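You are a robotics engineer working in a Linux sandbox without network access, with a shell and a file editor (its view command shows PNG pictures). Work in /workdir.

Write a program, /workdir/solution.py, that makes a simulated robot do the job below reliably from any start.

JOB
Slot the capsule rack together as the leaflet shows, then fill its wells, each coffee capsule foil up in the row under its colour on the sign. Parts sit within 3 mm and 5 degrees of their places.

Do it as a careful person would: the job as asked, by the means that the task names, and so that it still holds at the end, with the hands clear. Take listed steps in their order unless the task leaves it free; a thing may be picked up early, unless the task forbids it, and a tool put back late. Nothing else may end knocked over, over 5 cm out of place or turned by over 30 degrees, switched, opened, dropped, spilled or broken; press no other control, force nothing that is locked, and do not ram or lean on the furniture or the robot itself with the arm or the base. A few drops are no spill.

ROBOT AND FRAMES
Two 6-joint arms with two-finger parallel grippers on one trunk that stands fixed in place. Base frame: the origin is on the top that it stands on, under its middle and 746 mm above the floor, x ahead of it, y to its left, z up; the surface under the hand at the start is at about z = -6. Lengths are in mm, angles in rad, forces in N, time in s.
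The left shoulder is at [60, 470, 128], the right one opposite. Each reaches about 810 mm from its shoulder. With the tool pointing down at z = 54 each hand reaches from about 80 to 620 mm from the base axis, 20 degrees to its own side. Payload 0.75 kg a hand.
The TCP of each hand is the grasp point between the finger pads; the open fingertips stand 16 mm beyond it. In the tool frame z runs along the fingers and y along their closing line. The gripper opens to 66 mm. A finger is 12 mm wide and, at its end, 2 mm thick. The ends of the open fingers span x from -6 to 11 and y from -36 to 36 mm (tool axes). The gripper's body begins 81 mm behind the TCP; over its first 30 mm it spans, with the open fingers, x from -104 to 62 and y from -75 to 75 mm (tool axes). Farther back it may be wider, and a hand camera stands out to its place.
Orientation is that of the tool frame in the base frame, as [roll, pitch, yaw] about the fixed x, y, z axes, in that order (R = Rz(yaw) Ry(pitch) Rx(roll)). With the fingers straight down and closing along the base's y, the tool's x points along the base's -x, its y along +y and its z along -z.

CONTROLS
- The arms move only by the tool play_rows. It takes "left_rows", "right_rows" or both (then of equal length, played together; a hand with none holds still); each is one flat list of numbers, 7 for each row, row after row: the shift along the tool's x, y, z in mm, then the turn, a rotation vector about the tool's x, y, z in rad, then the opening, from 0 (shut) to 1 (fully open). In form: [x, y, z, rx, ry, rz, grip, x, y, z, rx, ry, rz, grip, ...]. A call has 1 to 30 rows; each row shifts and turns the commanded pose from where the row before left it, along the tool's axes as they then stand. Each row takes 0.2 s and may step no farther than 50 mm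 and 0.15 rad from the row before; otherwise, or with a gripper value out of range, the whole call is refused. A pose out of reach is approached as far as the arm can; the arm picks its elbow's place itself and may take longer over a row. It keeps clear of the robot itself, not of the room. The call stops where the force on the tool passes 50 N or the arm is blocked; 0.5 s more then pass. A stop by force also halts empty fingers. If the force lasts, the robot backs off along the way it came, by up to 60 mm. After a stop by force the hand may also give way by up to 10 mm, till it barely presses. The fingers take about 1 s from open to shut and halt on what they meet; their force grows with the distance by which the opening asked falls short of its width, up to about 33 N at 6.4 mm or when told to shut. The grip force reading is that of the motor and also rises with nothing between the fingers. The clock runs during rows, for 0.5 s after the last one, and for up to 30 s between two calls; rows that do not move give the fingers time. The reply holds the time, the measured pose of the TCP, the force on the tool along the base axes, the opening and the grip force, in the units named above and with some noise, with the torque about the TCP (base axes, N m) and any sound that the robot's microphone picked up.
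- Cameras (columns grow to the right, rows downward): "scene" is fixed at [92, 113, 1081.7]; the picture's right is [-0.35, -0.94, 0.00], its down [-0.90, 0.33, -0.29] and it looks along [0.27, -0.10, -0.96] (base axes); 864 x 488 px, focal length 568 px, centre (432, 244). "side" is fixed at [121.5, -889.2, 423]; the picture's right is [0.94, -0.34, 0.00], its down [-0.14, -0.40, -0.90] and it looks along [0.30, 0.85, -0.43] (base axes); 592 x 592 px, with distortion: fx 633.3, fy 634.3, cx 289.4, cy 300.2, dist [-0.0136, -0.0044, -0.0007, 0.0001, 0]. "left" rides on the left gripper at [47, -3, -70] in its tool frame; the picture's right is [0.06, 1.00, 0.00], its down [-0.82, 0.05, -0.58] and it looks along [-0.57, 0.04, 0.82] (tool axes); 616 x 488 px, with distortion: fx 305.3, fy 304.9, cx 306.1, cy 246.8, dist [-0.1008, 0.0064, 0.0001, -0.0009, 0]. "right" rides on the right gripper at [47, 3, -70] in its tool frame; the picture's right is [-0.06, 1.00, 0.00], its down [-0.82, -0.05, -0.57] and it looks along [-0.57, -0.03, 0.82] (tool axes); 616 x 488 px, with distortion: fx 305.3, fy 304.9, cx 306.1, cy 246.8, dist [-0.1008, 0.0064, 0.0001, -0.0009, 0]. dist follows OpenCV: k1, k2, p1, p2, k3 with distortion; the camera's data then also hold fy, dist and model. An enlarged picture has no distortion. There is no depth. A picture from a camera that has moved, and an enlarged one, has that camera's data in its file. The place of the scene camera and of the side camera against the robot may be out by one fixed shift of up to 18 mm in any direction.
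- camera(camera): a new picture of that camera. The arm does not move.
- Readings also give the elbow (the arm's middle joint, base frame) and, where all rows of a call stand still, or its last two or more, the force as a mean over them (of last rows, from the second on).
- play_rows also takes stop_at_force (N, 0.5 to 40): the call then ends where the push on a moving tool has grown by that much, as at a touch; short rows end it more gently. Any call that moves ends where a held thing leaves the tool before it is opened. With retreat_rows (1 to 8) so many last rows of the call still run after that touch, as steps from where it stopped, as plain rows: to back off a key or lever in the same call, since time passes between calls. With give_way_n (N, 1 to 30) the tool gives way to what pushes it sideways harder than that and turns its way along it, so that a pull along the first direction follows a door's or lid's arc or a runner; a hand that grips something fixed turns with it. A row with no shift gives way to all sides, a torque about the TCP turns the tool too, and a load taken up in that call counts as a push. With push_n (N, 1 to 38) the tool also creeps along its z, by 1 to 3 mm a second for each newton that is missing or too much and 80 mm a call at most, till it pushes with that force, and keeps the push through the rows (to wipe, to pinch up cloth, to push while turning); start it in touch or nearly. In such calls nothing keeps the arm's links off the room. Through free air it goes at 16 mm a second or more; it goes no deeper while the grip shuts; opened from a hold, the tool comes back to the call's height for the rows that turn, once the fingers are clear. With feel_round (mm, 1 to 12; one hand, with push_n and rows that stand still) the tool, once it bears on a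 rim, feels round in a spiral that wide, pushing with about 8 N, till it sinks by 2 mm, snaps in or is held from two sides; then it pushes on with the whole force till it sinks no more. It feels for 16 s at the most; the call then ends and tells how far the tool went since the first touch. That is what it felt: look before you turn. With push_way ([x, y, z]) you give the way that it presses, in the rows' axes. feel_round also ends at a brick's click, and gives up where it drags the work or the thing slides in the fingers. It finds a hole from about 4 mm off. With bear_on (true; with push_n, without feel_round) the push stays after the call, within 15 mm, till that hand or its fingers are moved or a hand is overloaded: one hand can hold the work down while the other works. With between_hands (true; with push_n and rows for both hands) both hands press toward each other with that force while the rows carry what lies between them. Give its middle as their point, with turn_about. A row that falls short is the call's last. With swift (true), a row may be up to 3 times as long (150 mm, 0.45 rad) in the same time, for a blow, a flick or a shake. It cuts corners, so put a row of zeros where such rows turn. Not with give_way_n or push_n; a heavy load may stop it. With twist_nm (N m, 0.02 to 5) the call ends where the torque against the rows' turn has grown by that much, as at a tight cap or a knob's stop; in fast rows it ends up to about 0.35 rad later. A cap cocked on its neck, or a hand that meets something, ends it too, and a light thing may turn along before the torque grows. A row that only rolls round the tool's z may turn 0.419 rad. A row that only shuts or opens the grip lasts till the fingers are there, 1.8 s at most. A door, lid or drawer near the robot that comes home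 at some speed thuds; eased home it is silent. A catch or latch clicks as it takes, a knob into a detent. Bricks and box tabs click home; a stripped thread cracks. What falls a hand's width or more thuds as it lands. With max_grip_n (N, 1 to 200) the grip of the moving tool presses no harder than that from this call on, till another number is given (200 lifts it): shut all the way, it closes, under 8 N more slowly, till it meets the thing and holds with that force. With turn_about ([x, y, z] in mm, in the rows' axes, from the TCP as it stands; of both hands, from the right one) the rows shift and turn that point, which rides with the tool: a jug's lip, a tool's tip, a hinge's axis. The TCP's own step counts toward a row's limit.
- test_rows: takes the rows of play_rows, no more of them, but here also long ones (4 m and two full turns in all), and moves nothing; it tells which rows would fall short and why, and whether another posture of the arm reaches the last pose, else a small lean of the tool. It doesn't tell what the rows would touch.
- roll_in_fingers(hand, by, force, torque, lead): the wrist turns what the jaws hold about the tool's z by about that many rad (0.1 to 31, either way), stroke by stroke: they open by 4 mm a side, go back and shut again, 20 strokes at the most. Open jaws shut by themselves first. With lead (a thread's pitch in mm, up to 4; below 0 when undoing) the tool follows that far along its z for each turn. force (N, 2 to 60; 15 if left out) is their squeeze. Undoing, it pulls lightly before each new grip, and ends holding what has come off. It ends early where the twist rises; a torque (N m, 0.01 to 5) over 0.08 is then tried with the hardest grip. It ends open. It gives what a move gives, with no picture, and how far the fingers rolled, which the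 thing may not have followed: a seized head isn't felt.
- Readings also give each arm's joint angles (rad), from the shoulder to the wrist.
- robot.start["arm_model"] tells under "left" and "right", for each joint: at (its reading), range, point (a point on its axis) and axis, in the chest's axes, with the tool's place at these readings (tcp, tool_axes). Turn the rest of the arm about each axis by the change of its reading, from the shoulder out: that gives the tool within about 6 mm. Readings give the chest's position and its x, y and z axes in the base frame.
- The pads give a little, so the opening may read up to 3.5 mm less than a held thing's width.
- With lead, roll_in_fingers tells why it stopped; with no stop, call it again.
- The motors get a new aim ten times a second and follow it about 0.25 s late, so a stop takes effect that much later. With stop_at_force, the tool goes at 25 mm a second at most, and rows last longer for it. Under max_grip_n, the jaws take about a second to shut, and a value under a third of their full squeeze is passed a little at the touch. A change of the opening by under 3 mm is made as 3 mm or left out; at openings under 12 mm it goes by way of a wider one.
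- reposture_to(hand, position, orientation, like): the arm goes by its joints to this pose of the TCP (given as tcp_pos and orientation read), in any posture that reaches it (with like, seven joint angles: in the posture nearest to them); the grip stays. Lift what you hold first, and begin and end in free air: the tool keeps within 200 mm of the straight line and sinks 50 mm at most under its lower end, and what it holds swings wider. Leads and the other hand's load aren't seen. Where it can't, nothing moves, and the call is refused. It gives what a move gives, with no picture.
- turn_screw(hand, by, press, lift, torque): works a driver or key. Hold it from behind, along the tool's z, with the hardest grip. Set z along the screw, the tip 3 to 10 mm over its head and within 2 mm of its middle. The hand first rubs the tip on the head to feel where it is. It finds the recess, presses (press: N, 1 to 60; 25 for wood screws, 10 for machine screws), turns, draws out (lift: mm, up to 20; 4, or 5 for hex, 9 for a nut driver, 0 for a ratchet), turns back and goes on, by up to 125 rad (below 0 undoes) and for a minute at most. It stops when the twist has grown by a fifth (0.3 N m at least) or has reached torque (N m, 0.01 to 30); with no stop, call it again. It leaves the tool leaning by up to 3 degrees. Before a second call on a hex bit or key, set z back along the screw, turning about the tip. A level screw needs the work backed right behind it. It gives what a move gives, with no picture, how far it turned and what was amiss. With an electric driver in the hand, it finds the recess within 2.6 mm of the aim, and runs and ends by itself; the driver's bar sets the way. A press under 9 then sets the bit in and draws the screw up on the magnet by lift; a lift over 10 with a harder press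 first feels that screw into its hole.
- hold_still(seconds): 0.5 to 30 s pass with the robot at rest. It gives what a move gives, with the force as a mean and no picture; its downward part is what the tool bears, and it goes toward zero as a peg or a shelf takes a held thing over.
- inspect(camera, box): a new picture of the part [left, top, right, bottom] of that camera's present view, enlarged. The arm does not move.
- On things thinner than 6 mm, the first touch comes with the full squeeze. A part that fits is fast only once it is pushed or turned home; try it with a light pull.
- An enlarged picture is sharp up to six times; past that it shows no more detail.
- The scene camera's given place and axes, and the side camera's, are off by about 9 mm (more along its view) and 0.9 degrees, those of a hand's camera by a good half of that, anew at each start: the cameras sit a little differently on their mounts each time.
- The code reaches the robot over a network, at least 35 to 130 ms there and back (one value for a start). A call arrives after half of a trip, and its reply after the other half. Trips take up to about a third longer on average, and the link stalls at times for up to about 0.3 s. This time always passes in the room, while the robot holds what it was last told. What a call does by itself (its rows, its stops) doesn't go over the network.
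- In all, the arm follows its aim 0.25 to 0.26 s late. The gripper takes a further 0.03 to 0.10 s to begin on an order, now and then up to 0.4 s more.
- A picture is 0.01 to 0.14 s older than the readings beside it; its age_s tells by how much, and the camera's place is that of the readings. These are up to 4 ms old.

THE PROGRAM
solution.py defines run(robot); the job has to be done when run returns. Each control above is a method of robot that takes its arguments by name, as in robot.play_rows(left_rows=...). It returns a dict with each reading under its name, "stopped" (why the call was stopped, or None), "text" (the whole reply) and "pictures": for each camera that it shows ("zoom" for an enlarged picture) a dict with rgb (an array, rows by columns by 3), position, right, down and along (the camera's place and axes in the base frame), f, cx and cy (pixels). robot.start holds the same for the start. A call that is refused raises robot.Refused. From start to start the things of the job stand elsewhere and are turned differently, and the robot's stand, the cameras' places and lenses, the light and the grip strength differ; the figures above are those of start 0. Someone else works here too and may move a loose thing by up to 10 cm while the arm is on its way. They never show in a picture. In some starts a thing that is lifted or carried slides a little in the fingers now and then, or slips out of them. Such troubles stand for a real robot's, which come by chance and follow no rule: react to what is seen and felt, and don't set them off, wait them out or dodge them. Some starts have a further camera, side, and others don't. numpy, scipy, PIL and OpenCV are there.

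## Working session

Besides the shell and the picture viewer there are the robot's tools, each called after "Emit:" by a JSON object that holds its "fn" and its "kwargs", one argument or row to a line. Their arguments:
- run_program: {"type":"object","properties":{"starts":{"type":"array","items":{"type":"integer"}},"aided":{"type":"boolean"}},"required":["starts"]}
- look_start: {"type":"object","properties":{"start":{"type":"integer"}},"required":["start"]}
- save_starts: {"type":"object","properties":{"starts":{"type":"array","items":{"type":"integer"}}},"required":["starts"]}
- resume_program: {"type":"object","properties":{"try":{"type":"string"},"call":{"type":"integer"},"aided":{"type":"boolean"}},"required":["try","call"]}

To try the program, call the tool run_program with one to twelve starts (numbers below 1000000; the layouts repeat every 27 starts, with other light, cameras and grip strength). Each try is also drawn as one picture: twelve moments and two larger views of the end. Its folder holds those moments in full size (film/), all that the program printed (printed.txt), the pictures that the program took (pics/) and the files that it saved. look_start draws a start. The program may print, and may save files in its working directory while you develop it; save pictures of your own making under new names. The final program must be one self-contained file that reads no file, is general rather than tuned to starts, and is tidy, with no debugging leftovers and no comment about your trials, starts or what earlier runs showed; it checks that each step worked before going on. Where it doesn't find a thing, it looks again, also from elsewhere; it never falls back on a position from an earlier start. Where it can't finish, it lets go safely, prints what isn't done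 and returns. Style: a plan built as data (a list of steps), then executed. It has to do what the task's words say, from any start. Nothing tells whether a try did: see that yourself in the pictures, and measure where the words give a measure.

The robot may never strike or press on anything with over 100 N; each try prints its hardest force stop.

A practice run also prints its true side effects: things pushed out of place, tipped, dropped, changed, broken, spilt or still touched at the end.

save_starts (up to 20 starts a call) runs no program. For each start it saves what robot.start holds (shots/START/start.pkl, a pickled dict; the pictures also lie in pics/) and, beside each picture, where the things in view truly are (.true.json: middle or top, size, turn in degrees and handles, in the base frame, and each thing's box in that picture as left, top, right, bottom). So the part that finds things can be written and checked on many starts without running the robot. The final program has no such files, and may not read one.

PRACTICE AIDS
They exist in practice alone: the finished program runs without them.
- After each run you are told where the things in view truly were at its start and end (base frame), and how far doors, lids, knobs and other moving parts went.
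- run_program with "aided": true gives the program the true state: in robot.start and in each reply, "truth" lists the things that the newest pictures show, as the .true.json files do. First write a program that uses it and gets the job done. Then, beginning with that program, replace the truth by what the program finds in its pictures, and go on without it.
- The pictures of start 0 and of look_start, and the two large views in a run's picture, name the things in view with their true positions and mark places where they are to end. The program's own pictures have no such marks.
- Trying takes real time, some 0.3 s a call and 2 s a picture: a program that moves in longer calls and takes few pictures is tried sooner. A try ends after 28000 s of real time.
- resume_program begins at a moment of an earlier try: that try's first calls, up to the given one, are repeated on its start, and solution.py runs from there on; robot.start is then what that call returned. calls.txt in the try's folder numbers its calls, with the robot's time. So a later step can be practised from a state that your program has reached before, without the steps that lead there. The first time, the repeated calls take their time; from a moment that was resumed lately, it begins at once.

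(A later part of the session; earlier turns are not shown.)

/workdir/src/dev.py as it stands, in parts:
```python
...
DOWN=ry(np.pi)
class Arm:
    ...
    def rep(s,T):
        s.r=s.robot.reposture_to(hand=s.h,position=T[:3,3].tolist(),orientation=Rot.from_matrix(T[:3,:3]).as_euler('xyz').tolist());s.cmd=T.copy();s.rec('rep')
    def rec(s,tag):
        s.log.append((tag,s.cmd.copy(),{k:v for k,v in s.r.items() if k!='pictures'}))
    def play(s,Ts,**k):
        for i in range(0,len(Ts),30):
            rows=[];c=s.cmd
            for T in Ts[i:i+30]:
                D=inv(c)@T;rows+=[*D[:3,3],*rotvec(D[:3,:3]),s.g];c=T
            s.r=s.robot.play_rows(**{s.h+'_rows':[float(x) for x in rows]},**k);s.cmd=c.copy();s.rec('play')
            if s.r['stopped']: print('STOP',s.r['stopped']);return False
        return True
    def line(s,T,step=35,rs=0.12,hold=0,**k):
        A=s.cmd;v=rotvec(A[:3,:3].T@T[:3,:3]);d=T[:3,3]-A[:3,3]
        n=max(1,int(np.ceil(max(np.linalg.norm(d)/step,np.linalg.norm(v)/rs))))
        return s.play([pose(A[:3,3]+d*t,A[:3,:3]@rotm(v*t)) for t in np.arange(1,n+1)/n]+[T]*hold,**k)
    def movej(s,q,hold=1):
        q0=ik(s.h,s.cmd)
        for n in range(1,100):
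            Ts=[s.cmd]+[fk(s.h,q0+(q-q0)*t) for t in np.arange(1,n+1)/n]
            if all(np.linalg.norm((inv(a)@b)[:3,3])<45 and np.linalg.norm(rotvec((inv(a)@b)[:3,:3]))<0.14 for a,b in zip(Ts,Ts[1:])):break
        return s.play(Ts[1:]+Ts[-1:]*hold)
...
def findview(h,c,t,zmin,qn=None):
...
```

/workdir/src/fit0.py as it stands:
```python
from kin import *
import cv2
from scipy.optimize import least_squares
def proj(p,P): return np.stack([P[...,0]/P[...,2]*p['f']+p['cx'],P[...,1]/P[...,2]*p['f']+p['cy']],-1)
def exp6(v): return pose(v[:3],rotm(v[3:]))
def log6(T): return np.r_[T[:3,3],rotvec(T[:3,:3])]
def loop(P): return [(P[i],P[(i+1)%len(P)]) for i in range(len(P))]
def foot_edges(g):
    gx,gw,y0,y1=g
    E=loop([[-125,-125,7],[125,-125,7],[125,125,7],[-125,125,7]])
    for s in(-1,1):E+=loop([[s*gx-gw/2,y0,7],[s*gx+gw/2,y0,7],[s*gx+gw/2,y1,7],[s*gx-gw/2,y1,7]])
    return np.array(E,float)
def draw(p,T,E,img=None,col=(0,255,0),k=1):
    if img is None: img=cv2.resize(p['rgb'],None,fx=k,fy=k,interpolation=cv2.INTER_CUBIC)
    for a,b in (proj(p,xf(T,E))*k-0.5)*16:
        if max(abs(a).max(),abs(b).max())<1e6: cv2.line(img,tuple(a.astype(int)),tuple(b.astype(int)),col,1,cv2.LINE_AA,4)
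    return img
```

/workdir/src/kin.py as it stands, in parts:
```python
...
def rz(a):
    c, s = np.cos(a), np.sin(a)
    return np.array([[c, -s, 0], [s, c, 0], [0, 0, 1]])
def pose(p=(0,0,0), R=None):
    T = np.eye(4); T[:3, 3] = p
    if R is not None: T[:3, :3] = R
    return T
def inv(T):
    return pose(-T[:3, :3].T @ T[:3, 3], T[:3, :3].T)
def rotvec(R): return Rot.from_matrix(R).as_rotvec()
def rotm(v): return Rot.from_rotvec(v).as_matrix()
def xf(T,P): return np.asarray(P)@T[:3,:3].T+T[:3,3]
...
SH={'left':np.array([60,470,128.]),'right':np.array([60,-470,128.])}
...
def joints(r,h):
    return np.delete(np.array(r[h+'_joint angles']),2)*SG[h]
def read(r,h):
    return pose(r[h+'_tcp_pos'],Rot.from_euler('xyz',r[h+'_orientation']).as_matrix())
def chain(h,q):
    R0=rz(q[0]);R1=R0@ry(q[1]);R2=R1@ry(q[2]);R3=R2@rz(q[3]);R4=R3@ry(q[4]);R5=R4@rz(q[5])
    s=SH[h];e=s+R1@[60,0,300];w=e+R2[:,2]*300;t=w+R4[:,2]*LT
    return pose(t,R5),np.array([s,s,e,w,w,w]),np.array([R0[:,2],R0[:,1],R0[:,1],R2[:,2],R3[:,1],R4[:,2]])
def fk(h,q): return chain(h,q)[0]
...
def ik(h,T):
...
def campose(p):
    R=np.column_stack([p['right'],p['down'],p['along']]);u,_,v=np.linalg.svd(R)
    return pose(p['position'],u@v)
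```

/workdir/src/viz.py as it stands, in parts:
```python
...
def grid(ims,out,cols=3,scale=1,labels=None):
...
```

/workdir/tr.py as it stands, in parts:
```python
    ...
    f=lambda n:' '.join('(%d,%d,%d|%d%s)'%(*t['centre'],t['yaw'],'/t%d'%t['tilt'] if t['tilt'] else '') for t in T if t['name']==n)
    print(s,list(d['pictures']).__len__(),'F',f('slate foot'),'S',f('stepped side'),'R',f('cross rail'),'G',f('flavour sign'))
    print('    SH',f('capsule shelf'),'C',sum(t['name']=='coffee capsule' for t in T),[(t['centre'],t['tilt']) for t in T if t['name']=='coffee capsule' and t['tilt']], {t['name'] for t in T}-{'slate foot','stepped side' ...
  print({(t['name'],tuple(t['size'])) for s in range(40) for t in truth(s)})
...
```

View /workdir/v/a.png

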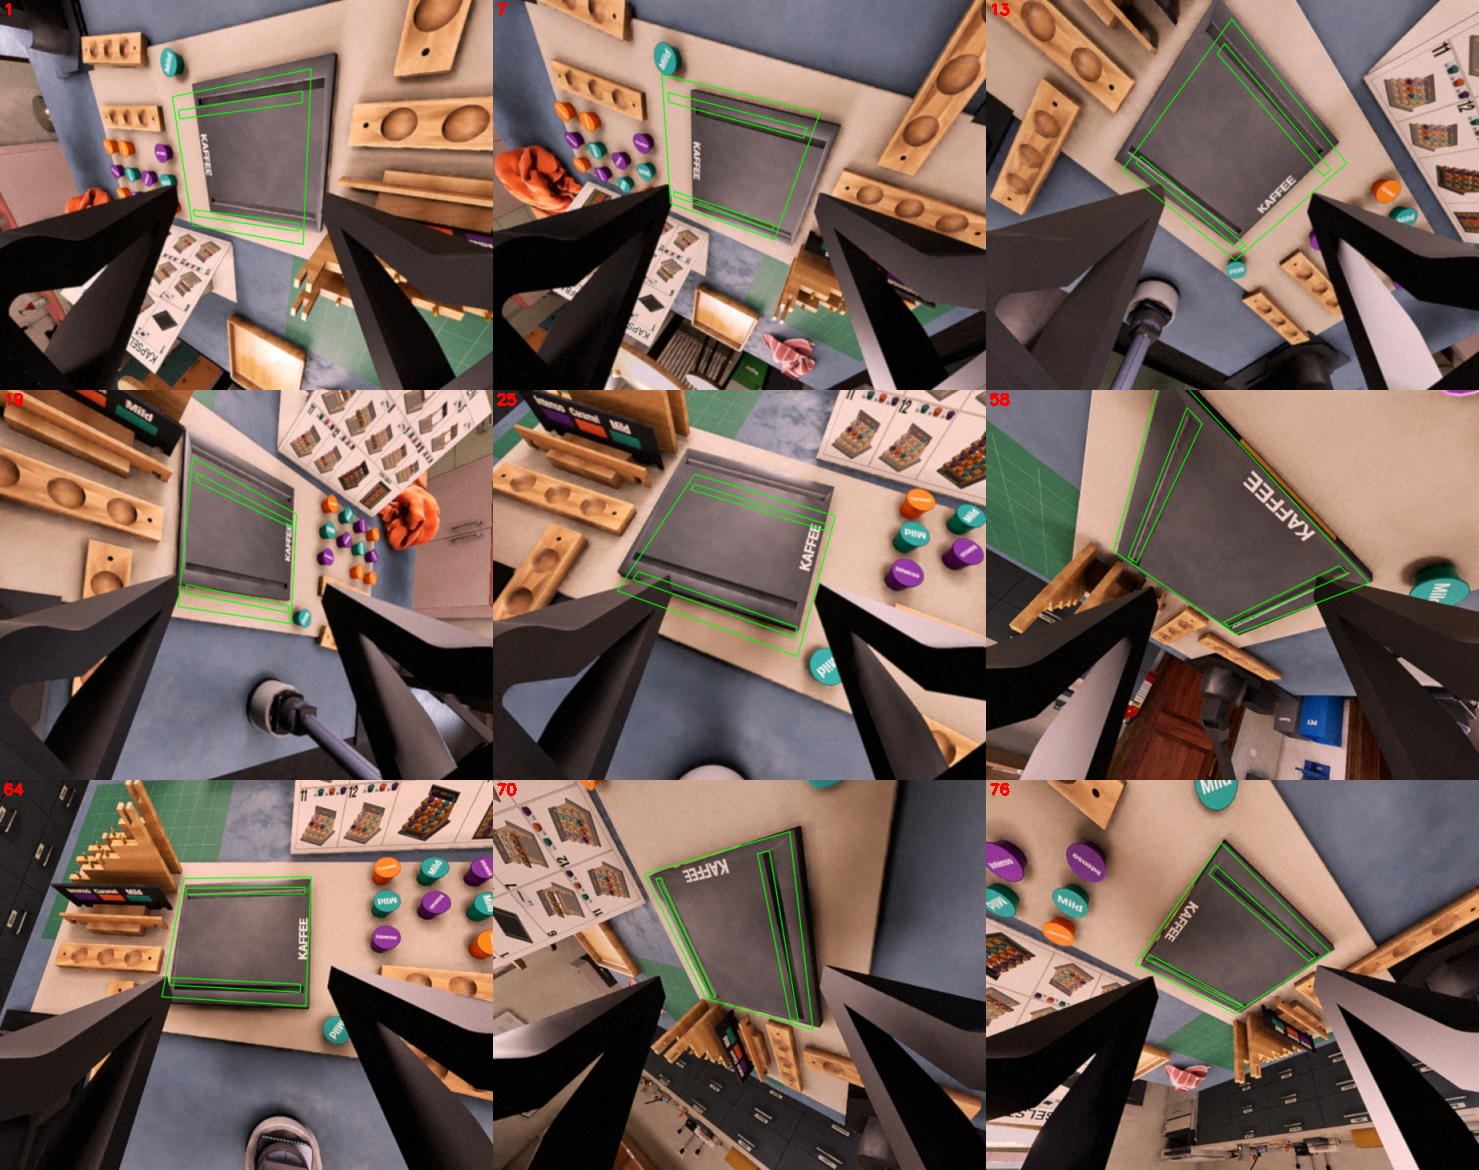

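```bash
cd /workdir; cat >> src/fit0.py <<'E'

def box_edges(lo,hi):
    c=np.array([[x,y,z] for x in(lo[0],hi[0]) for y in(lo[1],hi[1]) for z in(lo[2],hi[2])],float)
    return [(c[i],c[j]) for i in range(8) for j in range(i) if bin(i^j).count('1')==1]
def hidden(o,P,B,shrink=0.08):
    """rays from o to P blocked by boxes B (n,2,3)"""
    d=P-o;d=np.where(abs(d)<1e-9,1e-9,d)[:,None]
    a=(B[None,:,0]+shrink-o)/d;b=(B[None,:,1]-shrink-o)/d
    t0=np.minimum(a,b).max(2);t1=np.maximum(a,b).min(2)
    return ((t0<t1)&(t0<1)&(t1>0)).any(1)
def samples(p,T,E,B,step=6,mask=None,occ=()):
    C=xf(T,E);z=np.maximum(C[:,:,2].mean(1),40)
    U=proj(p,np.concatenate([C[...,:2],np.maximum(C[...,2:],30)],-1))
    n=np.clip(np.round(np.linalg.norm(U[:,1]-U[:,0],axis=1)/step),0,200).astype(int)
    e=np.repeat(np.arange(len(E)),n);t=(np.arange(n.sum())-np.repeat(np.cumsum(n)-n,n)+0.5)/n[e]
    D=E[e,1]-E[e,0];P=E[e,0]+D*t[:,None];D/=np.linalg.norm(D,axis=1)[:,None]
    C=xf(T,P);u=proj(p,C);h,w=p['rgb'].shape[:2]
    ok=(C[:,2]>25)&(u[:,0]>3)&(u[:,0]<w-3)&(u[:,1]>3)&(u[:,1]<h-3)&~hidden(inv(T)[:3,3],P,B)
    for To,Bo in occ: ok&=~hidden(inv(To)[:3,3],xf(inv(To),C),Bo,-0.5)
    if mask is not None: ok[ok]&=~mask[u[ok,1].astype(int),u[ok,0].astype(int)]
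    return P[ok],D[ok],e[ok]
def lin(p,T,P,D):
    C=xf(T,P);u=proj(p,C);R=T[:3,:3]
    A=np.zeros((len(P),2,3));A[:,0,0]=A[:,1,1]=1;A[:,:,2]=-C[:,:2]/C[:,2:];A=(A*(p['f']/C[:,2])[:,None,None])@R
    t=np.einsum('nij,nj->ni',A,D);t/=np.linalg.norm(t,axis=1)[:,None]+1e-12
    J=np.concatenate([A,np.cross(P[:,None],A)],2)
    return u,np.stack([-t[:,1],t[:,0]],1),J
def prep(p):
    if 'img' not in p: p['img']=cv2.GaussianBlur(p['rgb'].astype(np.float32),(0,0),0.7)
    return p['img']
def channels(p):
    if 'ch' in p: return p['ch']
    img=cv2.GaussianBlur(prep(p),(0,0),0.8)
    gx=cv2.Sobel(img,-1,1,0,scale=1/8);gy=cv2.Sobel(img,-1,0,1,scale=1/8)
    a=(gx*gx).sum(2);b=(gy*gy).sum(2);c=(gx*gy).sum(2)
    m=np.sqrt(np.sqrt((a-b)**2+4*c*c));th=0.5*np.arctan2(2*c,a-b)
    m=m*m/(cv2.dilate(m,np.ones((5,5)))**2+6**2)*(m/(m+8))
    p['ch']=[m*np.maximum(np.cos(2*(th-np.float32(k*np.pi/8))),0)**3 for k in range(8)]
    return p['ch']
def search(p,T,E,B,S,mask=None,occ=(),K=2500,keep=4):
    rng=np.random.default_rng(0)
    P,D,e=samples(p,T,E,B,8,mask,occ)
    if len(P)>250: i=rng.choice(len(P),250,False);P,D=P[i],D[i]
    u,n,J=lin(p,T,P,D);L=np.linalg.cholesky(S);JL=J@L
    spread=np.sqrt((JL**2).sum((1,2)).mean())
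    o=np.round(np.arctan2(n[:,1],n[:,0])/(np.pi/8)).astype(int)%8
    G=np.einsum('nij,nik->jk',JL,JL)/len(P)
    Z=rng.normal(size=(K,6))*1.2;Z[0]=0;s=max(spread/5,1.5);h,w=p['rgb'].shape[:2]
    while True:
        k=int(s)*2+1
        C=np.stack([cv2.blur(cv2.dilate(c,np.ones((k,k))),(k,k)) for c in channels(p)]);C[:,[0,-1]]=0;C[:,:,[0,-1]]=0
        V=Z@L.T;Q=np.einsum('kij,nj->kni',T[:3,:3]@rotm(V[:,3:]),P)+xf(T,V[:,:3])[:,None]
        U=proj(p,Q).astype(int)
        sc=C[o,U[...,1].clip(0,h-1),U[...,0].clip(0,w-1)].mean(1)-0.002*(Z**2).sum(1)
        Z=Z[np.argsort(-sc)]
        top=[]
        for z in Z[:400]:
            if not top or np.min(np.einsum('ki,ij,kj->k',d:=np.array(top)-z,G,d))>s*s*1.5: top.append(z)
            if len(top)==20:break
        top=np.array(top)
        if s<=1.5: return [T@exp6(L@z) for z in top[:keep]]
        N=np.linalg.cholesky(np.linalg.inv(G/(0.6*s)**2+2*np.eye(6)))
        Z=np.vstack([top,top[(rng.random(K)**2*len(top)).astype(int)]+rng.normal(size=(K,6))@N.T]);s=max(s*0.6,1.5)
def peaks(p,u,n,R,sig):
    d=np.arange(-R-2,R+3);t=np.stack([-n[:,1],n[:,0]],1)
    X=(u[:,None,None]+n[:,None,None]*d[:,None]+t[:,None,None]*np.array([-1.5,0,1.5])[:,None,None]-0.5).astype(np.float32).reshape(len(u),-1,2)
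    V=cv2.remap(prep(p),X,None,cv2.INTER_LINEAR,borderMode=cv2.BORDER_REPLICATE).reshape(len(u),3,-1,3).mean(1)
    g=np.linalg.norm(V[:,2:]-V[:,:-2],axis=2)/2
    a,b,c=g[:,:-2],g[:,1:-1],g[:,2:]
    x=d[2:-2]+0.5*(a-c)/np.minimum(a+c-2*b,-1e-6)
    q=((b>=a)&(b>c))*b*b/(b*b+5**2)
    k=np.argmax(q*b**0.25*np.exp(-0.5*(np.clip(x,-99,99)/sig)**2),1);i=np.arange(len(u))
    return np.clip(x[i,k],-R-1,R+1),q[i,k]
def refine(p,T,T0,E,B,S,mask=None,occ=(),sigs=(3,2.5,2,1.5,1,1,.7,.7)):
    Si=np.linalg.inv(S)
    for sig in sigs:
        P,D,e=samples(p,T,E,B,5,mask,occ)
        u,n,J=lin(p,T,P,D);J=np.einsum('ni,nij->nj',n,J)
        r,q=peaks(p,u,n,int(2*sig)+2,sig)
        w0=q/(0.3**2+np.bincount(e)[e]*0.2**2/2);x=np.zeros(6);pr=log6(inv(T0)@T)
        for _ in range(3):
            w=w0/(1+((r-J@x)/sig)**2)**2;H=(J.T*w)@J
            x=np.linalg.solve(H+Si,(J.T*w)@r-Si@pr)
        T=T@exp6(x)
    r=r-J@x
    return dict(T=T,H=H,score=(q*np.exp(-0.5*(r/0.7)**2)).mean(),r=r,q=q,e=e,u=u,n=n,P=P)
def fit(p,T0,E,B,S,mask=None,occ=()):
    return max((refine(p,T,T0,E,B,S,mask,occ) for T in search(p,T0,E,B,S,mask,occ)),key=lambda f:f['score'])
def adj(T):
    R=T[:3,:3];p=T[:3,3];A=np.zeros((6,6));A[:3,:3]=A[3:,3:]=R;A[:3,3:]=np.cross(p,R.T).T
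    return A
def camcov(T,st,sr):
    A=adj(inv(T));return A@np.diag([st**2]*3+[sr**2]*3)@A.T
def foot(g=(95,14,-115,115)):
    E=list(foot_edges(g))+loop(np.array([[-125,-125,-7],[125,-125,-7],[125,125,-7],[-125,125,-7.]]))
    return np.array(E,float),np.array([[[-125,-125,-7],[125,125,7.]]])
def fingermask(p):
    h,w=p['rgb'].shape[:2];m=np.zeros((h,w),np.uint8)
    for poly in ([[228,190],[228,235],[95,500],[-100,500],[-100,290]],[[368,200],[368,240],[470,500],[716,500],[716,340]]):
        u=(np.array(poly)-[301.9,247.8])/230.9*p['f']+[p['cx'],p['cy']];cv2.fillPoly(m,[u.astype(np.int32)],1)
    return m>0
E
cat > t1.py <<'E'
import sys;sys.path.insert(0,'/workdir/src')
import pickle,time;from viz import *;from fit0 import *
np.set_printoptions(precision=2,suppress=True,linewidth=150)
for run in ['005_start16','005_start3']:
    D,L,S=pickle.load(open(f'runs/{run}/data.pkl','rb'))
    t=S['truth'][0];F=pose(t['centre'],rz(np.radians(t['yaw'])))
    E,B=foot();out=[];ims=[];t0=time.time()
    for d in D:
        if d['tag']!='foot':continue
        p=dict(d['p']);T0=inv(campose(p))@F
        f=fit(p,T0,E,B,camcov(T0,6,0.04),fingermask(p))
        out.append(dict(h=d['h'],f=f,r=d['r'],cmd=d['cmd'],cam=campose(p),F=F,K={k:p[k] for k in('f','cx','cy')}));ims.append(draw(p,f['T'],E))
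    print(time.time()-t0,np.array([o['f']['score'] for o in out]))
    pickle.dump(out,open(f'v/{run}.pkl','wb'))
    I=np.argsort([o['f']['score'] for o in out])[[0,1,2,3,10,30]]
    grid([ims[i] for i in I],f'v/{run}.png',3,1,I)
E
python3 t1.py
```

```text
10.462088584899902 [0.74 0.73 0.71 0.69 0.72 0.65 0.73 0.71 0.68 0.72 0.71 0.72 0.69 0.72 0.69 0.76 0.68 0.7  0.69 0.7  0.75 0.67 0.77 0.66 0.7  0.78 0.74 0.76 0.65
 0.69 0.78 0.62 0.69 0.69 0.74 0.79 0.71 0.79 0.71 0.73 0.61 0.72 0.66 0.74 0.67 0.74 0.71 0.72 0.78 0.76 0.72 0.72]
10.758849382400513 [0.87 0.83 0.85 0.79 0.84 0.83 0.88 0.85 0.85 0.86 0.85 0.77 0.83 0.88 0.81 0.81 0.83 0.85 0.85 0.85 0.86 0.84 0.85 0.83 0.76 0.9  0.86 0.82 0.77
 0.82 0.81 0.79 0.73 0.75 0.72 0.82 0.8  0.69 0.75 0.81 0.73 0.72 0.73 0.8  0.85 0.73 0.76 0.79 0.79 0.61 0.78 0.75]
```

View /workdir/v/005_start3.png

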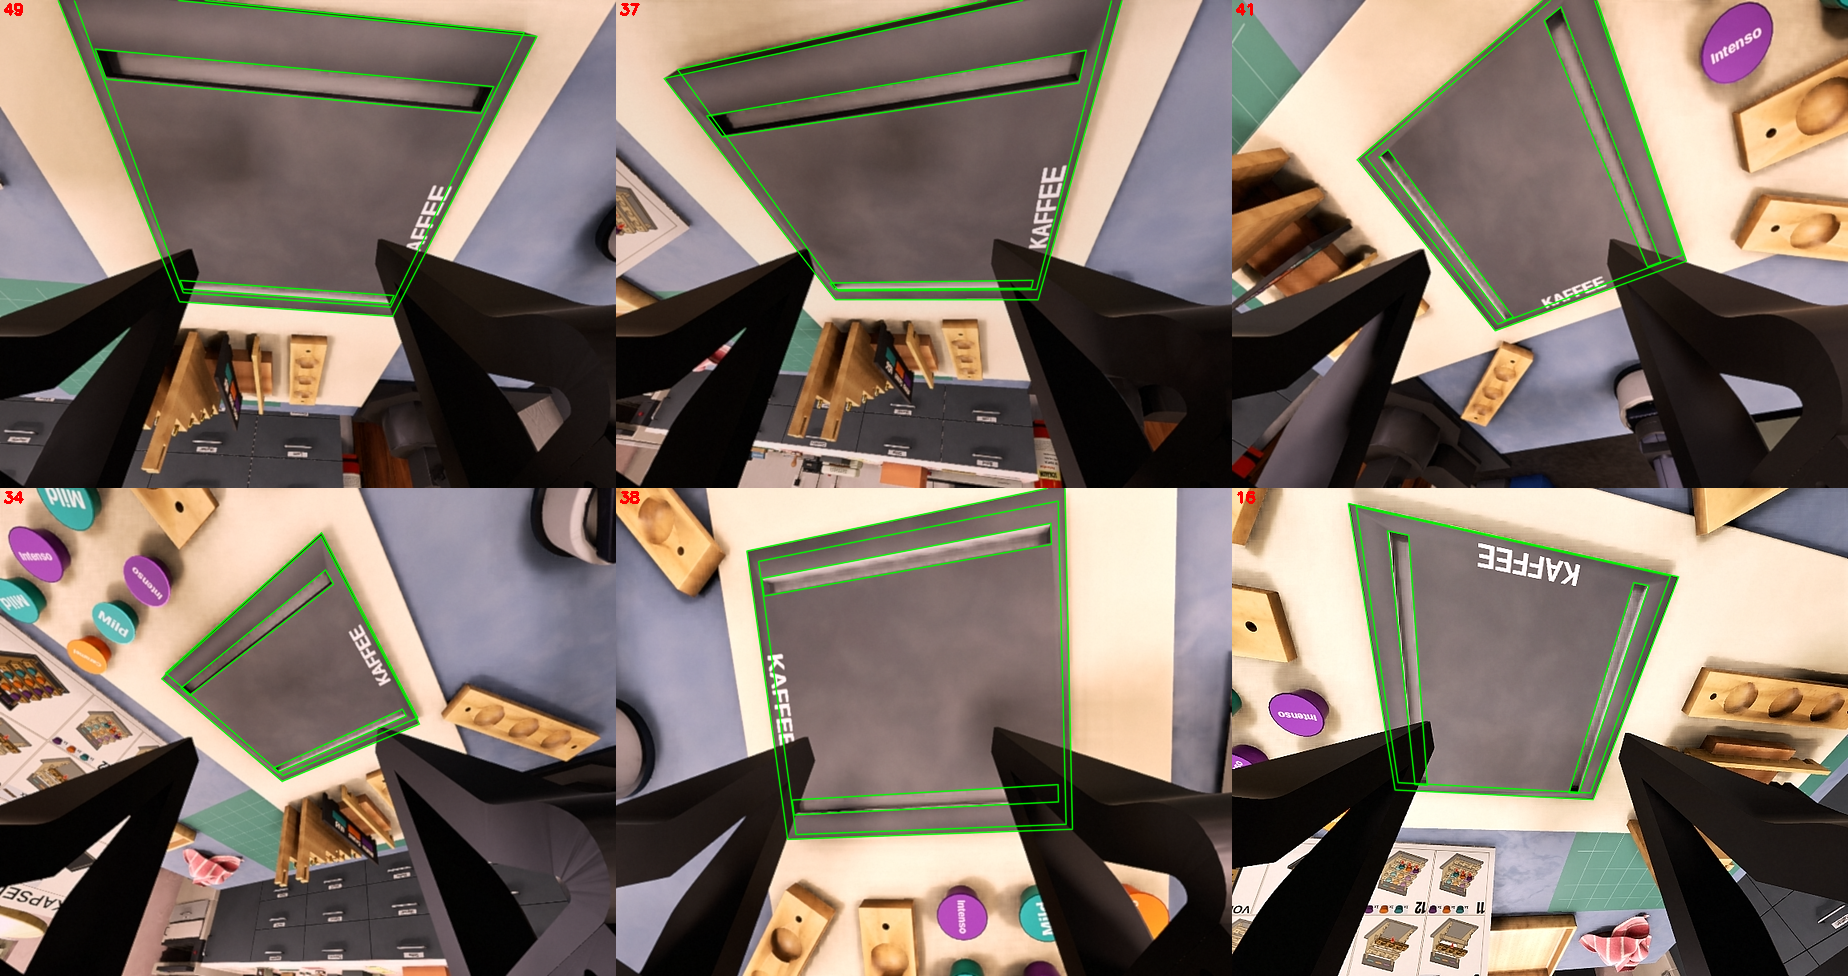

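```bash
cd /workdir; cat >> src/fit0.py <<'E'

def shapefit(model,g,views,sigs=(1.5,1,1,.7,.7),prior=3.0):
    """views: list of dict(p,T,mask,occ); refines g and poses"""
    g=np.array(g,float);g0=g.copy()
    for sig in sigs:
        E,B=model(g);dE=np.array([(model(g+0.01*np.eye(len(g))[i])[0]-E)/0.01 for i in range(len(g))])
        H=np.eye(len(g))/prior**2;b=(g0-g)/prior**2
        for v in views:
            f=refine(v['p'],v['T'],v['T'],E,B,np.diag([25]*3+[.01]*3),v.get('mask'),v.get('occ',()),(sig,sig));v['T']=f['T'];v['f']=f
            e=f['e'];D=E[e,1]-E[e,0];l=np.linalg.norm(D,axis=1);D/=l[:,None];t=(np.linalg.norm(f['P']-E[e,0],axis=1)/l)[:,None]
            u,n,J=lin(v['p'],f['T'],f['P'],D);J=np.einsum('ni,nij->nj',n,J)
            Jg=np.einsum('nj,gnj->ng',J[:,:3],dE[:,e,0]*(1-t)+dE[:,e,1]*t);r=f['r']
            w=f['q']/(0.3**2+np.bincount(e)[e]*0.2**2/2)/(1+(r/sig)**2)**2
            A=np.linalg.inv((J.T*w)@J+1e-3*np.eye(6));C=(Jg.T*w)@J
            H+=(Jg.T*w)@Jg-C@A@C.T;b+=(Jg.T*w)@r-C@A@((J.T*w)@r)
        g=g+np.linalg.solve(H,b)
    return g,np.sqrt(np.diag(np.linalg.inv(H)))
E
cat > t2.py <<'E'
import sys;sys.path.insert(0,'/workdir/src')
import pickle,time;from viz import *;from fit0 import *
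np.set_printoptions(precision=2,suppress=True,linewidth=150)
def foot2(g):
    gx,gw,y0,y1,gd,th=g
    E=list(foot_edges(g[:4]))+loop(np.array([[-125,-125,7-th],[125,-125,7-th],[125,125,7-th],[-125,125,7-th]]))+list(foot_edges(g[:4])[4:]-[0,0,gd])
    B=[[[-125,-125,7-th],[125,125,7-gd]],[[-125,-125,0-5],[125,y0,7]],[[-125,y1,-5],[125,125,7]],[[-125,-125,-5],[-gx-gw/2,125,7]],[[gx+gw/2,-125,-5],[125,125,7]],[[-gx+gw/2,-125,-5],[gx-gw/2,125,7]]]
    return np.array(E,float),np.array(B,float)
for run in ['005_start16','005_start3']:
    D,L,S=pickle.load(open(f'runs/{run}/data.pkl','rb'));out=pickle.load(open(f'v/{run}.pkl','rb'))
    V=[dict(p=d['p'],T=o['f']['T'],mask=fingermask(d['p'])) for d,o in zip([d for d in D if d['tag']=='foot'],out)]
    for VV in (V[:26],V[26:]): print(shapefit(foot2,[95,14,-115,115,9,14],VV,(2,2,1.5,1.5,1,1,1,.7,.7,.7)))
    for v,o in zip(V,out):o['f']=v['f']
    pickle.dump(out,open(f'v/{run}.pkl','wb'))
E
python3 t2.py
cat > t3.py <<'E'
import sys;sys.path.insert(0,'/workdir/src')
import pickle,time;from fit0 import *;from dev import MOUNT
np.set_printoptions(precision=2,suppress=True,linewidth=170)
def grav(h,q):
    T,P,A=chain(h,q);z=T[:3,2];w=P[4];e=P[2];s=P[1]
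    M=[((s+e)/2,0.8,1),((e+w)/2,0.8,2),(w+z*70+T[:3,0]*10,0.7,5)]
    return np.array([sum(A[j]@np.cross(c-P[j],[0,0,-m*9.81e-3]) for c,m,k in M if j<=k) for j in range(6)])
for run in ['005_start16','005_start3']:
  out=pickle.load(open(f'v/{run}.pkl','rb'))
  for h in SH:
    O=[o for o in out if o['h']==h]
    for o in O:
        o['q']=ik(h,read(o['r'],h));o['qc']=ik(h,o['cmd']);o['g']=grav(h,o['q'])
        o['M']=inv(read(o['r'],h))@o['cam']
    print(run,h,'mount',np.mean([log6(o['M']) for o in O],0).round(4).tolist(),np.std([log6(o['M']) for o in O],0)*[1,1,1,1e3,1e3,1e3],'q-joint',np.std([o['q']-joints(o['r'],h) for o in O],0)*1e3)
    for mode in range(3):
        def res(x,raw=False):
            R=[]
            for o in O:
                q=o['q']+x[:6]*1e-3+(x[18:24]*o['g']*1e-3 if mode>0 else 0)+(x[24:30]*np.tanh((o['qc']-o['q'])/0.002)*1e-3 if mode>1 else 0)
                T=fk(h,q);M=MOUNT[h]@exp6(x[6:12]*[1,1,1,1e-3,1e-3,1e-3])
                Tm=o['F']@exp6(x[12:18]*[1,1,1,1e-3,1e-3,1e-3])@inv(o['f']['T'])@inv(M)
                R.append(np.r_[Tm[:3,3]-T[:3,3],rotvec(Tm[:3,:3]@T[:3,:3].T)*1e3])
            R=np.array(R)
            return R if raw else np.r_[(R/[1,1,1,3,3,3]).ravel(),x/np.r_[[50]*6,[5]*3,[10]*3,.5,.5,.5,.5,.5,8,[50]*12]]
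        x=least_squares(res,np.zeros(30),loss='soft_l1').x
        if mode==0:print('   raw',res(x*0,1).mean(0),res(x*0,1).std(0))
        print('  ',res(x,1).std(0),'off',x[:6],'mount',x[6:12],'flex',x[18:24],'lash',x[24:])
E
python3 t3.py
```

```text
(array([  95.75,   13.1 , -114.6 ,  114.76,    8.14,   15.16]), array([0.03, 0.05, 0.08, 0.06, 0.11, 0.22]))
(array([  95.83,   13.45, -114.7 ,  114.9 ,    9.08,   13.67]), array([0.03, 0.04, 0.04, 0.08, 0.09, 0.16]))
(array([  95.51,   13.18, -114.81,  115.01,    5.83,   14.93]), array([0.03, 0.04, 0.05, 0.05, 0.09, 0.23]))
(array([  95.79,   13.45, -114.87,  114.79,    8.88,   14.  ]), array([0.03, 0.04, 0.06, 0.05, 0.08, 0.14]))
005_start16 left mount [48.2742, -2.7311, -70.7504, -0.4899, -0.4615, 1.4598] [0.1  0.19 0.17 1.   0.7  0.55] q-joint [0.94 0.71 1.11 1.25 1.33 1.07]
   raw [-11.33  -4.54   8.53 -56.72  -5.9  -22.33] [ 7.39  4.87  5.31 26.94 33.92 24.18]
   [1.55 2.88 1.59 5.85 5.66 2.9 ] off [-16.38  -3.25   1.83 -42.41 -61.25  27.82] mount [-3.06  2.04 -9.21  2.02 -5.88 -1.8 ] flex [0. 0. 0. 0. 0. 0.] lash [0. 0. 0. 0. 0. 0.]
   [1.62 2.89 1.53 6.   5.76 2.98] off [-15.53  -9.31  12.27 -42.21 -61.54  27.9 ] mount [-3.13  2.15 -9.28  2.21 -5.49 -1.6 ] flex [ 0.    0.89 -2.35  1.95  4.44 -2.45] lash [0. 0. 0. 0. 0. 0.]
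   [1.67 2.98 1.55 5.8  5.56 2.68] off [-15.3   -9.18   8.71 -41.96 -60.91  27.78] mount [-3.22  2.14 -9.28  2.12 -5.9  -1.79] flex [ 0.    0.87 -1.51 -0.1   8.12 -5.82] lash [ 0.31  0.3  -0.39 -0.85  1.4   0.59]
005_start16 right mount [46.9606, 3.2783, -69.6528, -0.4691, -0.4982, 1.5746] [0.14 0.19 0.2  0.94 0.78 0.76] q-joint [0.76 1.13 1.91 1.32 1.67 1.44]
   raw [  0.49   0.86   0.26   6.52   5.09 -21.98] [ 2.41  2.14  1.21 11.11  7.19  4.36]
   [0.97 0.83 0.56 2.52 2.93 1.47] off [ 1.74 -1.5  -0.1  -7.59  1.88 30.12] mount [-3.19 -1.1   0.57  2.11  3.13  4.33] flex [0. 0. 0. 0. 0. 0.] lash [0. 0. 0. 0. 0. 0.]
   [0.98 0.83 0.55 2.45 2.93 1.46] off [ 1.58 -2.29 -9.79 -7.24  1.78 29.75] mount [-3.18 -1.1   0.51  2.12  3.15  4.33] flex [-0.    0.13  2.92 -1.15 -0.57 -5.96] lash [0. 0. 0. 0. 0. 0.]
   [1.02 0.82 0.55 2.44 2.65 1.46] off [  1.62  -2.11 -12.42  -7.2    1.75  29.69] mount [-3.17 -1.2   0.56  2.49  3.22  4.38] flex [  0.     0.28   3.78   3.37   0.61 -17.28] lash [0.41 1.35 0.43 1.42 0.17 0.05]
005_start3 left mount [48.1934, -2.6845, -70.7436, -0.4902, -0.4614, 1.4591] [0.16 0.19 0.15 1.52 1.78 0.75] q-joint [1.09 1.5  1.98 1.36 1.71 1.26]
   raw [ 2.69  9.33 -0.01 20.92 36.99 32.39] [ 3.84  3.13  2.22 12.64 17.14 17.83]
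   [0.77 1.16 0.83 2.55 2.78 1.17] off [ 21.36   4.05  -0.98 -21.51  40.13 -23.6 ] mount [ 2.42  0.03 -4.25 10.95  1.09 -0.78] flex [0. 0. 0. 0. 0. 0.] lash [0. 0. 0. 0. 0. 0.]
   [0.79 1.13 0.83 2.15 2.75 1.12] off [ 21.42   2.71   4.5  -21.66  40.02 -23.76] mount [ 2.42  0.26 -4.46 10.01  1.29 -0.65] flex [-0.    0.15 -1.22 -6.2  -7.12  9.82] lash [0. 0. 0. 0. 0. 0.]
   [0.78 1.12 0.83 2.03 2.79 1.14] off [ 21.38   3.17   1.48 -21.59  39.91 -23.81] mount [ 2.43  0.22 -4.47 10.18  1.27 -0.67] flex [-0.    0.21 -0.28 -4.32 -5.73 10.68] lash [0.05 0.83 0.46 0.46 0.77 0.04]
005_start3 right mount [46.993, 3.2915, -69.5681, -0.4692, -0.4985, 1.5751] [0.15 0.17 0.13 1.48 1.38 0.75] q-joint [0.49 0.61 1.08 1.36 1.38 1.13]
   raw [ -1.2   -1.43   6.28 -16.91 -33.54  48.88] [ 5.82  5.14  3.72 13.41 14.04  7.9 ]
   [0.71 1.13 0.66 2.78 2.18 0.9 ] off [  5.53   1.81   2.28 -11.67 -11.5  -56.09] mount [ 5.97 -1.32 -9.42 -0.74  2.13 -1.27] flex [0. 0. 0. 0. 0. 0.] lash [0. 0. 0. 0. 0. 0.]
   [0.7  1.1  0.67 2.72 2.05 1.03] off [  5.56   2.71   2.37 -11.57 -11.11 -56.1 ] mount [ 5.95 -1.23 -9.48 -1.3   2.09 -1.29] flex [-0.   -0.11 -0.12 -4.03 -5.18 15.96] lash [0. 0. 0. 0. 0. 0.]
   [0.7  1.1  0.64 2.7  2.06 0.99] off [  5.52   2.81   3.   -11.56 -11.45 -56.01] mount [ 5.96 -1.19 -9.58 -1.28  2.15 -1.25] flex [ 0.   -0.16 -0.27 -4.17 -4.64 17.85] lash [-0.24 -0.34 -0.24  0.03 -0.02  0.24]
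```

```bash
cd /workdir; cat > t3.py <<'E'
import sys;sys.path.insert(0,'/workdir/src')
import pickle,time;from fit0 import *;from dev import MOUNT
np.set_printoptions(precision=1,suppress=True,linewidth=170)
def grav(h,q):
    T,P,A=chain(h,q);z=T[:3,2];w=P[4];e=P[2];s=P[1]
    M=[((s+e)/2,0.8,1),((e+w)/2,0.8,2),(w+z*70+T[:3,0]*10,0.7,5)]
    return np.array([sum(A[j]@np.cross(c-P[j],[0,0,-m*9.81e-3]) for c,m,k in M if j<=k) for j in range(6)])
U=np.array([1,1,1,1e-3,1e-3,1e-3]);CAL={}
for run in ['005_start16','005_start3']:
  out=pickle.load(open(f'v/{run}.pkl','rb'))
  for h in SH:
    O=[o for o in out if o['h']==h]
    MOUNT[h]=exp6(np.mean([log6(inv(read(o['r'],h))@o['cam']) for o in O],0))
    for src in range(2):
      for o in O:
        o['q']=[ik(h,read(o['r'],h)),ik(h,o['cam']@inv(MOUNT[h]))][src];o['qc']=ik(h,o['cmd']);o['g']=grav(h,o['q'])
        o['L']=np.linalg.cholesky(o['f']['H']).T
      for mode in ([0] if src==0 else [0,1,2]):
        def res(x,raw=False):
            R=[]
            for o in O:
                q=o['q']+x[:6]*1e-3+(x[18:24]*o['g']*1e-3 if mode>0 else 0)+(x[24:30]*np.tanh(o['g']/0.05)*1e-3 if mode>1 else 0)
                T=inv(fk(h,q)@MOUNT[h]@exp6(x[6:12]*U))@o['F']@exp6(x[12:18]*U)
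                R.append(o['L']@log6(inv(o['f']['T'])@T))
            R=np.array(R)
            return R if raw else np.r_[(R/2).ravel(),x/np.r_[[50]*6,[5]*3,[10]*3,.5,.5,.5,.5,.5,8,[50]*12]]
        x=least_squares(res,np.zeros(30),loss='soft_l1').x
        if mode==0 and src==0:CAL[run,h]=(x[:6]*1e-3,MOUNT[h]@exp6(x[6:12]*U))
        print(h,src,mode,res(x,1).std(0),'off',x[:6],'mount',x[6:12],*(('flex',x[18:24],'lash',x[24:]) if mode else ()))
pickle.dump(CAL,open('v/cal.pkl','wb'))
print(np.diag(O[0]['f']['H'])**-.5*1e3)
E
python3 t3.py
```

```text
left 0 0 [5.5 5.6 3.5 2.  2.3 2. ] off [-17.    4.9  -4.  -42.5 -59.3  23.5] mount [-3.8  2.5 -8.  -4.1 -5.  -1.4]
left 1 0 [6.1 5.6 3.6 1.9 2.2 2. ] off [-16.5   4.5  -3.9 -42.5 -59.1  25. ] mount [-3.8  2.7 -8.1 -3.8 -4.8 -1.2]
left 1 1 [6.2 5.6 3.5 2.  2.1 2.1] off [-16.1  -0.2  -4.  -42.4 -59.3  25.5] mount [-3.9  2.5 -7.4 -2.6 -4.7 -1.1] flex [  0.    0.5   0.5   4.5   6.7 -19.2] lash [0. 0. 0. 0. 0. 0.]
left 1 2 [5.9 5.6 3.5 2.  2.1 2.1] off [-16.4   0.3  -2.  -42.4 -59.2  25.7] mount [-3.9  2.4 -7.3 -2.8 -4.6 -1.1] flex [-0.   0.5  0.4  1.3  2.9 -1.4] lash [ 0.  -0.  -2.1  0.8  0.7 -1. ]
right 0 0 [3.6 2.7 1.5 1.4 1.1 1.3] off [ 1.7 -1.3 -0.3 -7.7  2.5 29.7] mount [-3.3 -0.6 -0.3  3.1  2.1  3.6]
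right 1 0 [2.9 2.4 1.4 1.1 1.2 1.1] off [ 1.7 -1.7  0.  -7.7  2.6 30.3] mount [-3.4 -0.4 -0.1  3.8  2.6  3.9]
right 1 1 [2.9 2.4 1.4 1.  1.2 1.1] off [ 1.6 -2.2 -2.7 -7.5  2.5 30.2] mount [-3.4 -0.4 -0.1  3.8  2.6  4. ] flex [ 0.   0.1  0.9 -0.2  0.1 -2.8] lash [0. 0. 0. 0. 0. 0.]
right 1 2 [2.8 2.3 1.4 1.1 1.2 1.1] off [ 1.6 -1.2 -1.6 -7.6  2.5 30.4] mount [-3.5 -0.3 -0.2  3.8  2.6  4. ] flex [ 0.   0.1  1.   0.6 -1.7 -1.4] lash [-0.  -1.1 -1.6 -0.2  0.4 -0.2]
left 0 0 [6.1 3.1 3.4 1.4 1.  1.2] off [ 24.4   2.3   0.8 -24.   40.7 -25. ] mount [ 2.5  0.7 -2.2  6.2  0.7 -1.2]
left 1 0 [6.1 3.2 3.6 1.4 0.9 0.9] off [ 25.1   3.6  -0.5 -24.   41.  -27.1] mount [ 2.5  0.6 -1.8  6.2  0.5 -1.4]
left 1 1 [5.9 3.6 3.3 1.3 0.9 0.8] off [ 25.9  -0.9   0.6 -23.8  41.1 -26.1] mount [ 2.3  1.2 -2.9  5.8  0.9 -1. ] flex [  0.    0.4   0.5  -2.8  -3.9 -13.6] lash [0. 0. 0. 0. 0. 0.]
left 1 2 [6.1 3.5 3.3 1.3 0.9 0.8] off [ 25.9 -16.8  -0.1 -23.9  40.9 -26.3] mount [ 2.3  1.1 -3.   5.6  0.8 -1.1] flex [ 0.   0.4  0.6 -5.4 -3.3 -0.8] lash [-0.  16.1  0.2  0.8 -0.  -0.6]
right 0 0 [3.3 3.1 2.5 1.3 1.3 1.1] off [  4.3  -1.    5.2 -10.  -12.4 -57.9] mount [ 5.3 -0.9 -9.1  1.5  2.4 -1.1]
right 1 0 [4.  2.  2.5 1.1 1.1 1. ] off [  3.6   0.3   4.8 -10.5 -12.6 -56. ] mount [ 5.6 -0.9 -8.9  1.1  1.9 -1.4]
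right 1 1 [4.2 2.  1.9 1.1 1.1 1. ] off [  3.9   3.6   6.4 -10.7 -11.2 -55.8] mount [ 5.7 -0.5 -9.6  0.2  1.6 -1.6] flex [ 0.  -0.3 -1.2 -5.7 -8.1  7.6] lash [0. 0. 0. 0. 0. 0.]
right 1 2 [3.8 2.2 1.9 1.2 1.1 1. ] off [  4.    1.4   3.7 -10.7 -11.4 -55.9] mount [ 5.6 -0.5 -9.6  0.1  1.9 -1.4] flex [-0.  -0.2 -1.4 -6.4 -4.7 -1.7] lash [ 0.   1.5  3.6  0.2 -0.6  0.7]
[102.1 120.8 129.3   1.5   1.3   1.1]
```

```bash
cd /workdir; cat > t4.py <<'E'
import sys;sys.path.insert(0,'/workdir/src')
import pickle,time;from fit0 import *
np.set_printoptions(precision=1,suppress=True,linewidth=170)
exec(open('t3.py').read().split("U=np")[0].split("linewidth=170)")[1])
for run in ['005_start16','005_start3']:
    D,L,S=pickle.load(open(f'runs/{run}/data.pkl','rb'))
    for h in SH:
        Q=np.array([[ik(h,c),ik(h,read(r,h))] for t,c,r in L[h]]);G=np.array([grav(h,q) for q in Q[:,1]])
        d=np.diff(Q[:,0],axis=0);e=(Q[1:,0]-Q[1:,1])*1e3;G=G[1:]
        print(run,h)
        for j in range(6):
            s=''
            for sg in(1,-1):
                m=d[:,j]*sg>0.05;A=np.c_[np.ones(m.sum()),G[m,j]-G[:,j].mean()];x=np.linalg.lstsq(A,e[m,j],rcond=1e-3)[0]
                s+=f'  {sg:+d}: {x} sd {np.std(e[m,j]-A@x):.1f}'
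            print('  ',j,'g %.1f±%.1f'%(G[:,j].mean(),G[:,j].std()),s)
E
python3 t4.py
```

```text
005_start16 left
   0 g 0.0±0.0   +1: [4.1 0. ] sd 3.0  -1: [-3.3  0. ] sd 4.5
   1 g 3.6±2.5   +1: [ 2.  -0.6] sd 5.2  -1: [-23.8  -3.6] sd 3.8
   2 g 3.1±0.2   +1: [-4.4  6.3] sd 4.7  -1: [-21.8  31.6] sd 9.0
   3 g -0.0±0.2   +1: [ 4.6 -5.5] sd 2.6  -1: [ -3.4 -19.1] sd 2.3
   4 g 0.0±0.1   +1: [  5.7 -29.2] sd 5.3  -1: [ -1.2 -21.4] sd 2.5
   5 g 0.0±0.0   +1: [ 7.5 29.4] sd 9.4  -1: [-1.3 48.3] sd 4.2
005_start16 right
   0 g 0.0±0.0   +1: [2.8 0. ] sd 2.5  -1: [-2.7  0. ] sd 1.5
   1 g 5.4±1.9   +1: [-0.9 -3. ] sd 3.5  -1: [-36.5  -4.3] sd 2.2
   2 g 3.3±0.2   +1: [ 1.1 -8.2] sd 3.5  -1: [-15.1 -26.7] sd 6.4
   3 g 0.1±0.2   +1: [  1.7 -15.8] sd 2.6  -1: [ -4.7 -11.8] sd 3.3
   4 g 0.1±0.1   +1: [ 0.5 -4.8] sd 5.4  -1: [-5.2 -4. ] sd 3.3
   5 g 0.0±0.0   +1: [  3.2 -20.3] sd 4.0  -1: [ -4.  -42.5] sd 3.6
005_start3 left
   0 g 0.0±0.0   +1: [6.8 0. ] sd 4.8  -1: [-2.8  0. ] sd 3.0
   1 g 4.1±2.3   +1: [-2.8 -1.5] sd 4.3  -1: [-35.   -5.3] sd 4.1
   2 g 3.2±0.2   +1: [3.  1.1] sd 6.5  -1: [-10.4 -26.5] sd 7.6
   3 g -0.1±0.2   +1: [  1.9 -17.9] sd 2.9  -1: [ -4.1 -12.9] sd 3.1
   4 g 0.1±0.1   +1: [ 1.9 20.7] sd 3.9  -1: [-6.4 -3.7] sd 6.2
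   5 g 0.0±0.0   +1: [   6.3 -118.2] sd 4.6  -1: [ 0.3 22.9] sd 5.5
005_start3 right
   0 g 0.0±0.0   +1: [3.2 0. ] sd 2.9  -1: [-4.1  0. ] sd 6.2
   1 g 4.4±2.1   +1: [-4.1 -3. ] sd 2.1  -1: [-34.5  -4.5] sd 3.1
   2 g 3.3±0.2   +1: [ 7.3 -1.9] sd 4.8  -1: [ -3.5 -18. ] sd 4.1
   3 g 0.1±0.2   +1: [  1.4 -25.7] sd 3.7  -1: [ -5.5 -14. ] sd 5.1
   4 g 0.1±0.1   +1: [-2.1  1.5] sd 3.2  -1: [ -8.5 -10.2] sd 3.8
   5 g 0.0±0.0   +1: [   2.2 -139.7] sd 7.5  -1: [ -1.9 -29.6] sd 6.2
```

```bash
cd /workdir; cat > solution.py <<'E'
import sys;sys.path.insert(0,'/workdir/src')
from dev import *
from fit0 import proj
def run(robot):
    A={h:Arm(robot,h) for h in SH};D=[]
    CAL=pickle.load(open('/workdir/v/cal.pkl','rb'))
    TR={}
    for t in robot.start['truth']: TR.setdefault(t['name'],[]).append(pose(t['centre'],rz(np.radians(t['yaw']))))
    def snap(h,tag,cam=None,box=None):
        cam=cam or h
        p=robot.inspect(camera=cam,box=box)['pictures']['zoom'] if box else robot.camera(camera=cam)['pictures'][cam]
        D.append(dict(h=h,tag=tag,cam=cam,p=p,r=A[h].log[-1][2],cmd=A[h].cmd.copy()))
    def zoom(tag,P,k,cam='scene'):
        p=robot.start['pictures'][cam];u=proj(p,xf(inv(campose(p)),P));h,w=p['rgb'].shape[:2];s=np.array([w,h])/k/2
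        u=np.clip(u,s,np.array([w,h])-s)
        snap('left',tag,cam,[float(x) for x in (*(u-s),*(u+s))])
    park=np.array([0,-0.7,1.75,0,1.9,0.])
    for h,a in A.items():
        a.rep(pose(a.T[:3,3]+[-40,0,60],DOWN));a.movej(park+[0.5*(1 if h=='left' else -1),0,0,0,0,0])
    F=TR['slate foot'][0]
    for x in(-96,96):
        for y in (-80,80): zoom('footz',xf(F,[x,y,7]),6)
    zoom('foot',F[:3,3],3)
    for S in TR['capsule shelf']: zoom('shelf',S[:3,3],6)
    zoom('holder',TR['flavour sign'][0][:3,3],2.5)
    zoom('caps',TR['coffee capsule'][0][:3,3],6,'side')
    a=A['left'];off=CAL['005_start3','left'][0]
    def go(a,T,n=0,joint=False):
        q=ik(a.h,T)-CAL['005_start3',a.h][0];lead=np.array([0,-.008,-.003,0,0,0])
        if joint:a.movej(q+lead)
        else:a.line(fk(a.h,q+lead),step=15,hold=1)
        for i in range(n):
            e=q-ik(a.h,a.T);a.line(fk(a.h,ik(a.h,a.cmd)+e))
    r=A['right']
    S=TR['capsule shelf'][2]
    for x,c in((96,[0,0,130]),(55,[0,60,110]),(0,[0,0,200])):
        q=findview('right',xf(S,[x,0,8])+c,xf(S,[x,0,8]),45)
        if q is None: continue
        go(r,fk('right',q),0,True);snap('right','shelfh',box=[140,0,470,260])
    C=TR['coffee capsule'][0][:3,3]
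    q=findview('right',C+[-40,120,130],C,45)
    if q is not None: go(r,fk('right',q),0,True);snap('right','caph',box=[220,60,400,220])
    r.movej(park)
    for name,k,gp in(('stepped side',1,[30,0,-15]),('cross rail',0,[0,0,14]),('flavour sign',0,[0,0,24])):
        O=TR[name][k];G=pose(gp,DOWN@rz(np.pi));a.g=0.45
        go(a,pose([0,0,110])@O@G,0,True);go(a,pose([0,0,45])@O@G,3);snap('left','pre',box=[0,0,616,488]);go(a,O@G,2);snap('left','at',box=[0,0,616,488])
        a.g=0;a.play([a.cmd]);print(name,a.r['left_gripper_width'],a.r['left_grip_force']);snap('left','shut',box=[0,0,616,488])
        go(a,pose([0,0,130])@O@G);snap('left','up',box=[0,0,616,488])
        P=pose([330,130,170],rz(0) if name!='flavour sign' else rz(0))
        go(a,P@G,2,True)
        for c in ([0,-330,10],[-120,-280,60],[90,-300,40]):
            q=findview('right',P[:3,3]+c,P[:3,3],45)
            if q is None: print('noview');continue
            go(r,fk('right',q),0,True)
            for b in ([140,0,470,260],[160,40,340,180],[270,40,450,180],[160,120,340,260],[270,120,450,260])[:5 if c[0]==0 else 1]:snap('left',name,'right',box=b)
        r.movej(park)
        zoom(name,P[:3,3],3,'side')
        go(a,pose([0,0,130])@O@G,0,True);go(a,pose([0,0,25])@O@G,4);go(a,pose([0,0,0])@O@G,0);print(a.r['left_force'],a.T[2,3]-(O@G)[2,3])
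        a.g=0.45;a.play([a.cmd]);go(a,pose([0,0,130])@O@G)
    a.movej(park)
    q=ik('right',pose([380,-100,120],DOWN));r.movej(q);r.log=[]
    for d in [-1.5]*36+[1.5]*40+[-5]*14+[5]*14:
        q=q+d*1e-3;r.play([fk('right',q)])
    pickle.dump((D,{h:a.log for h,a in A.items()},robot.start),open('data.pkl','wb'))
E
```

```text
(no output)
```

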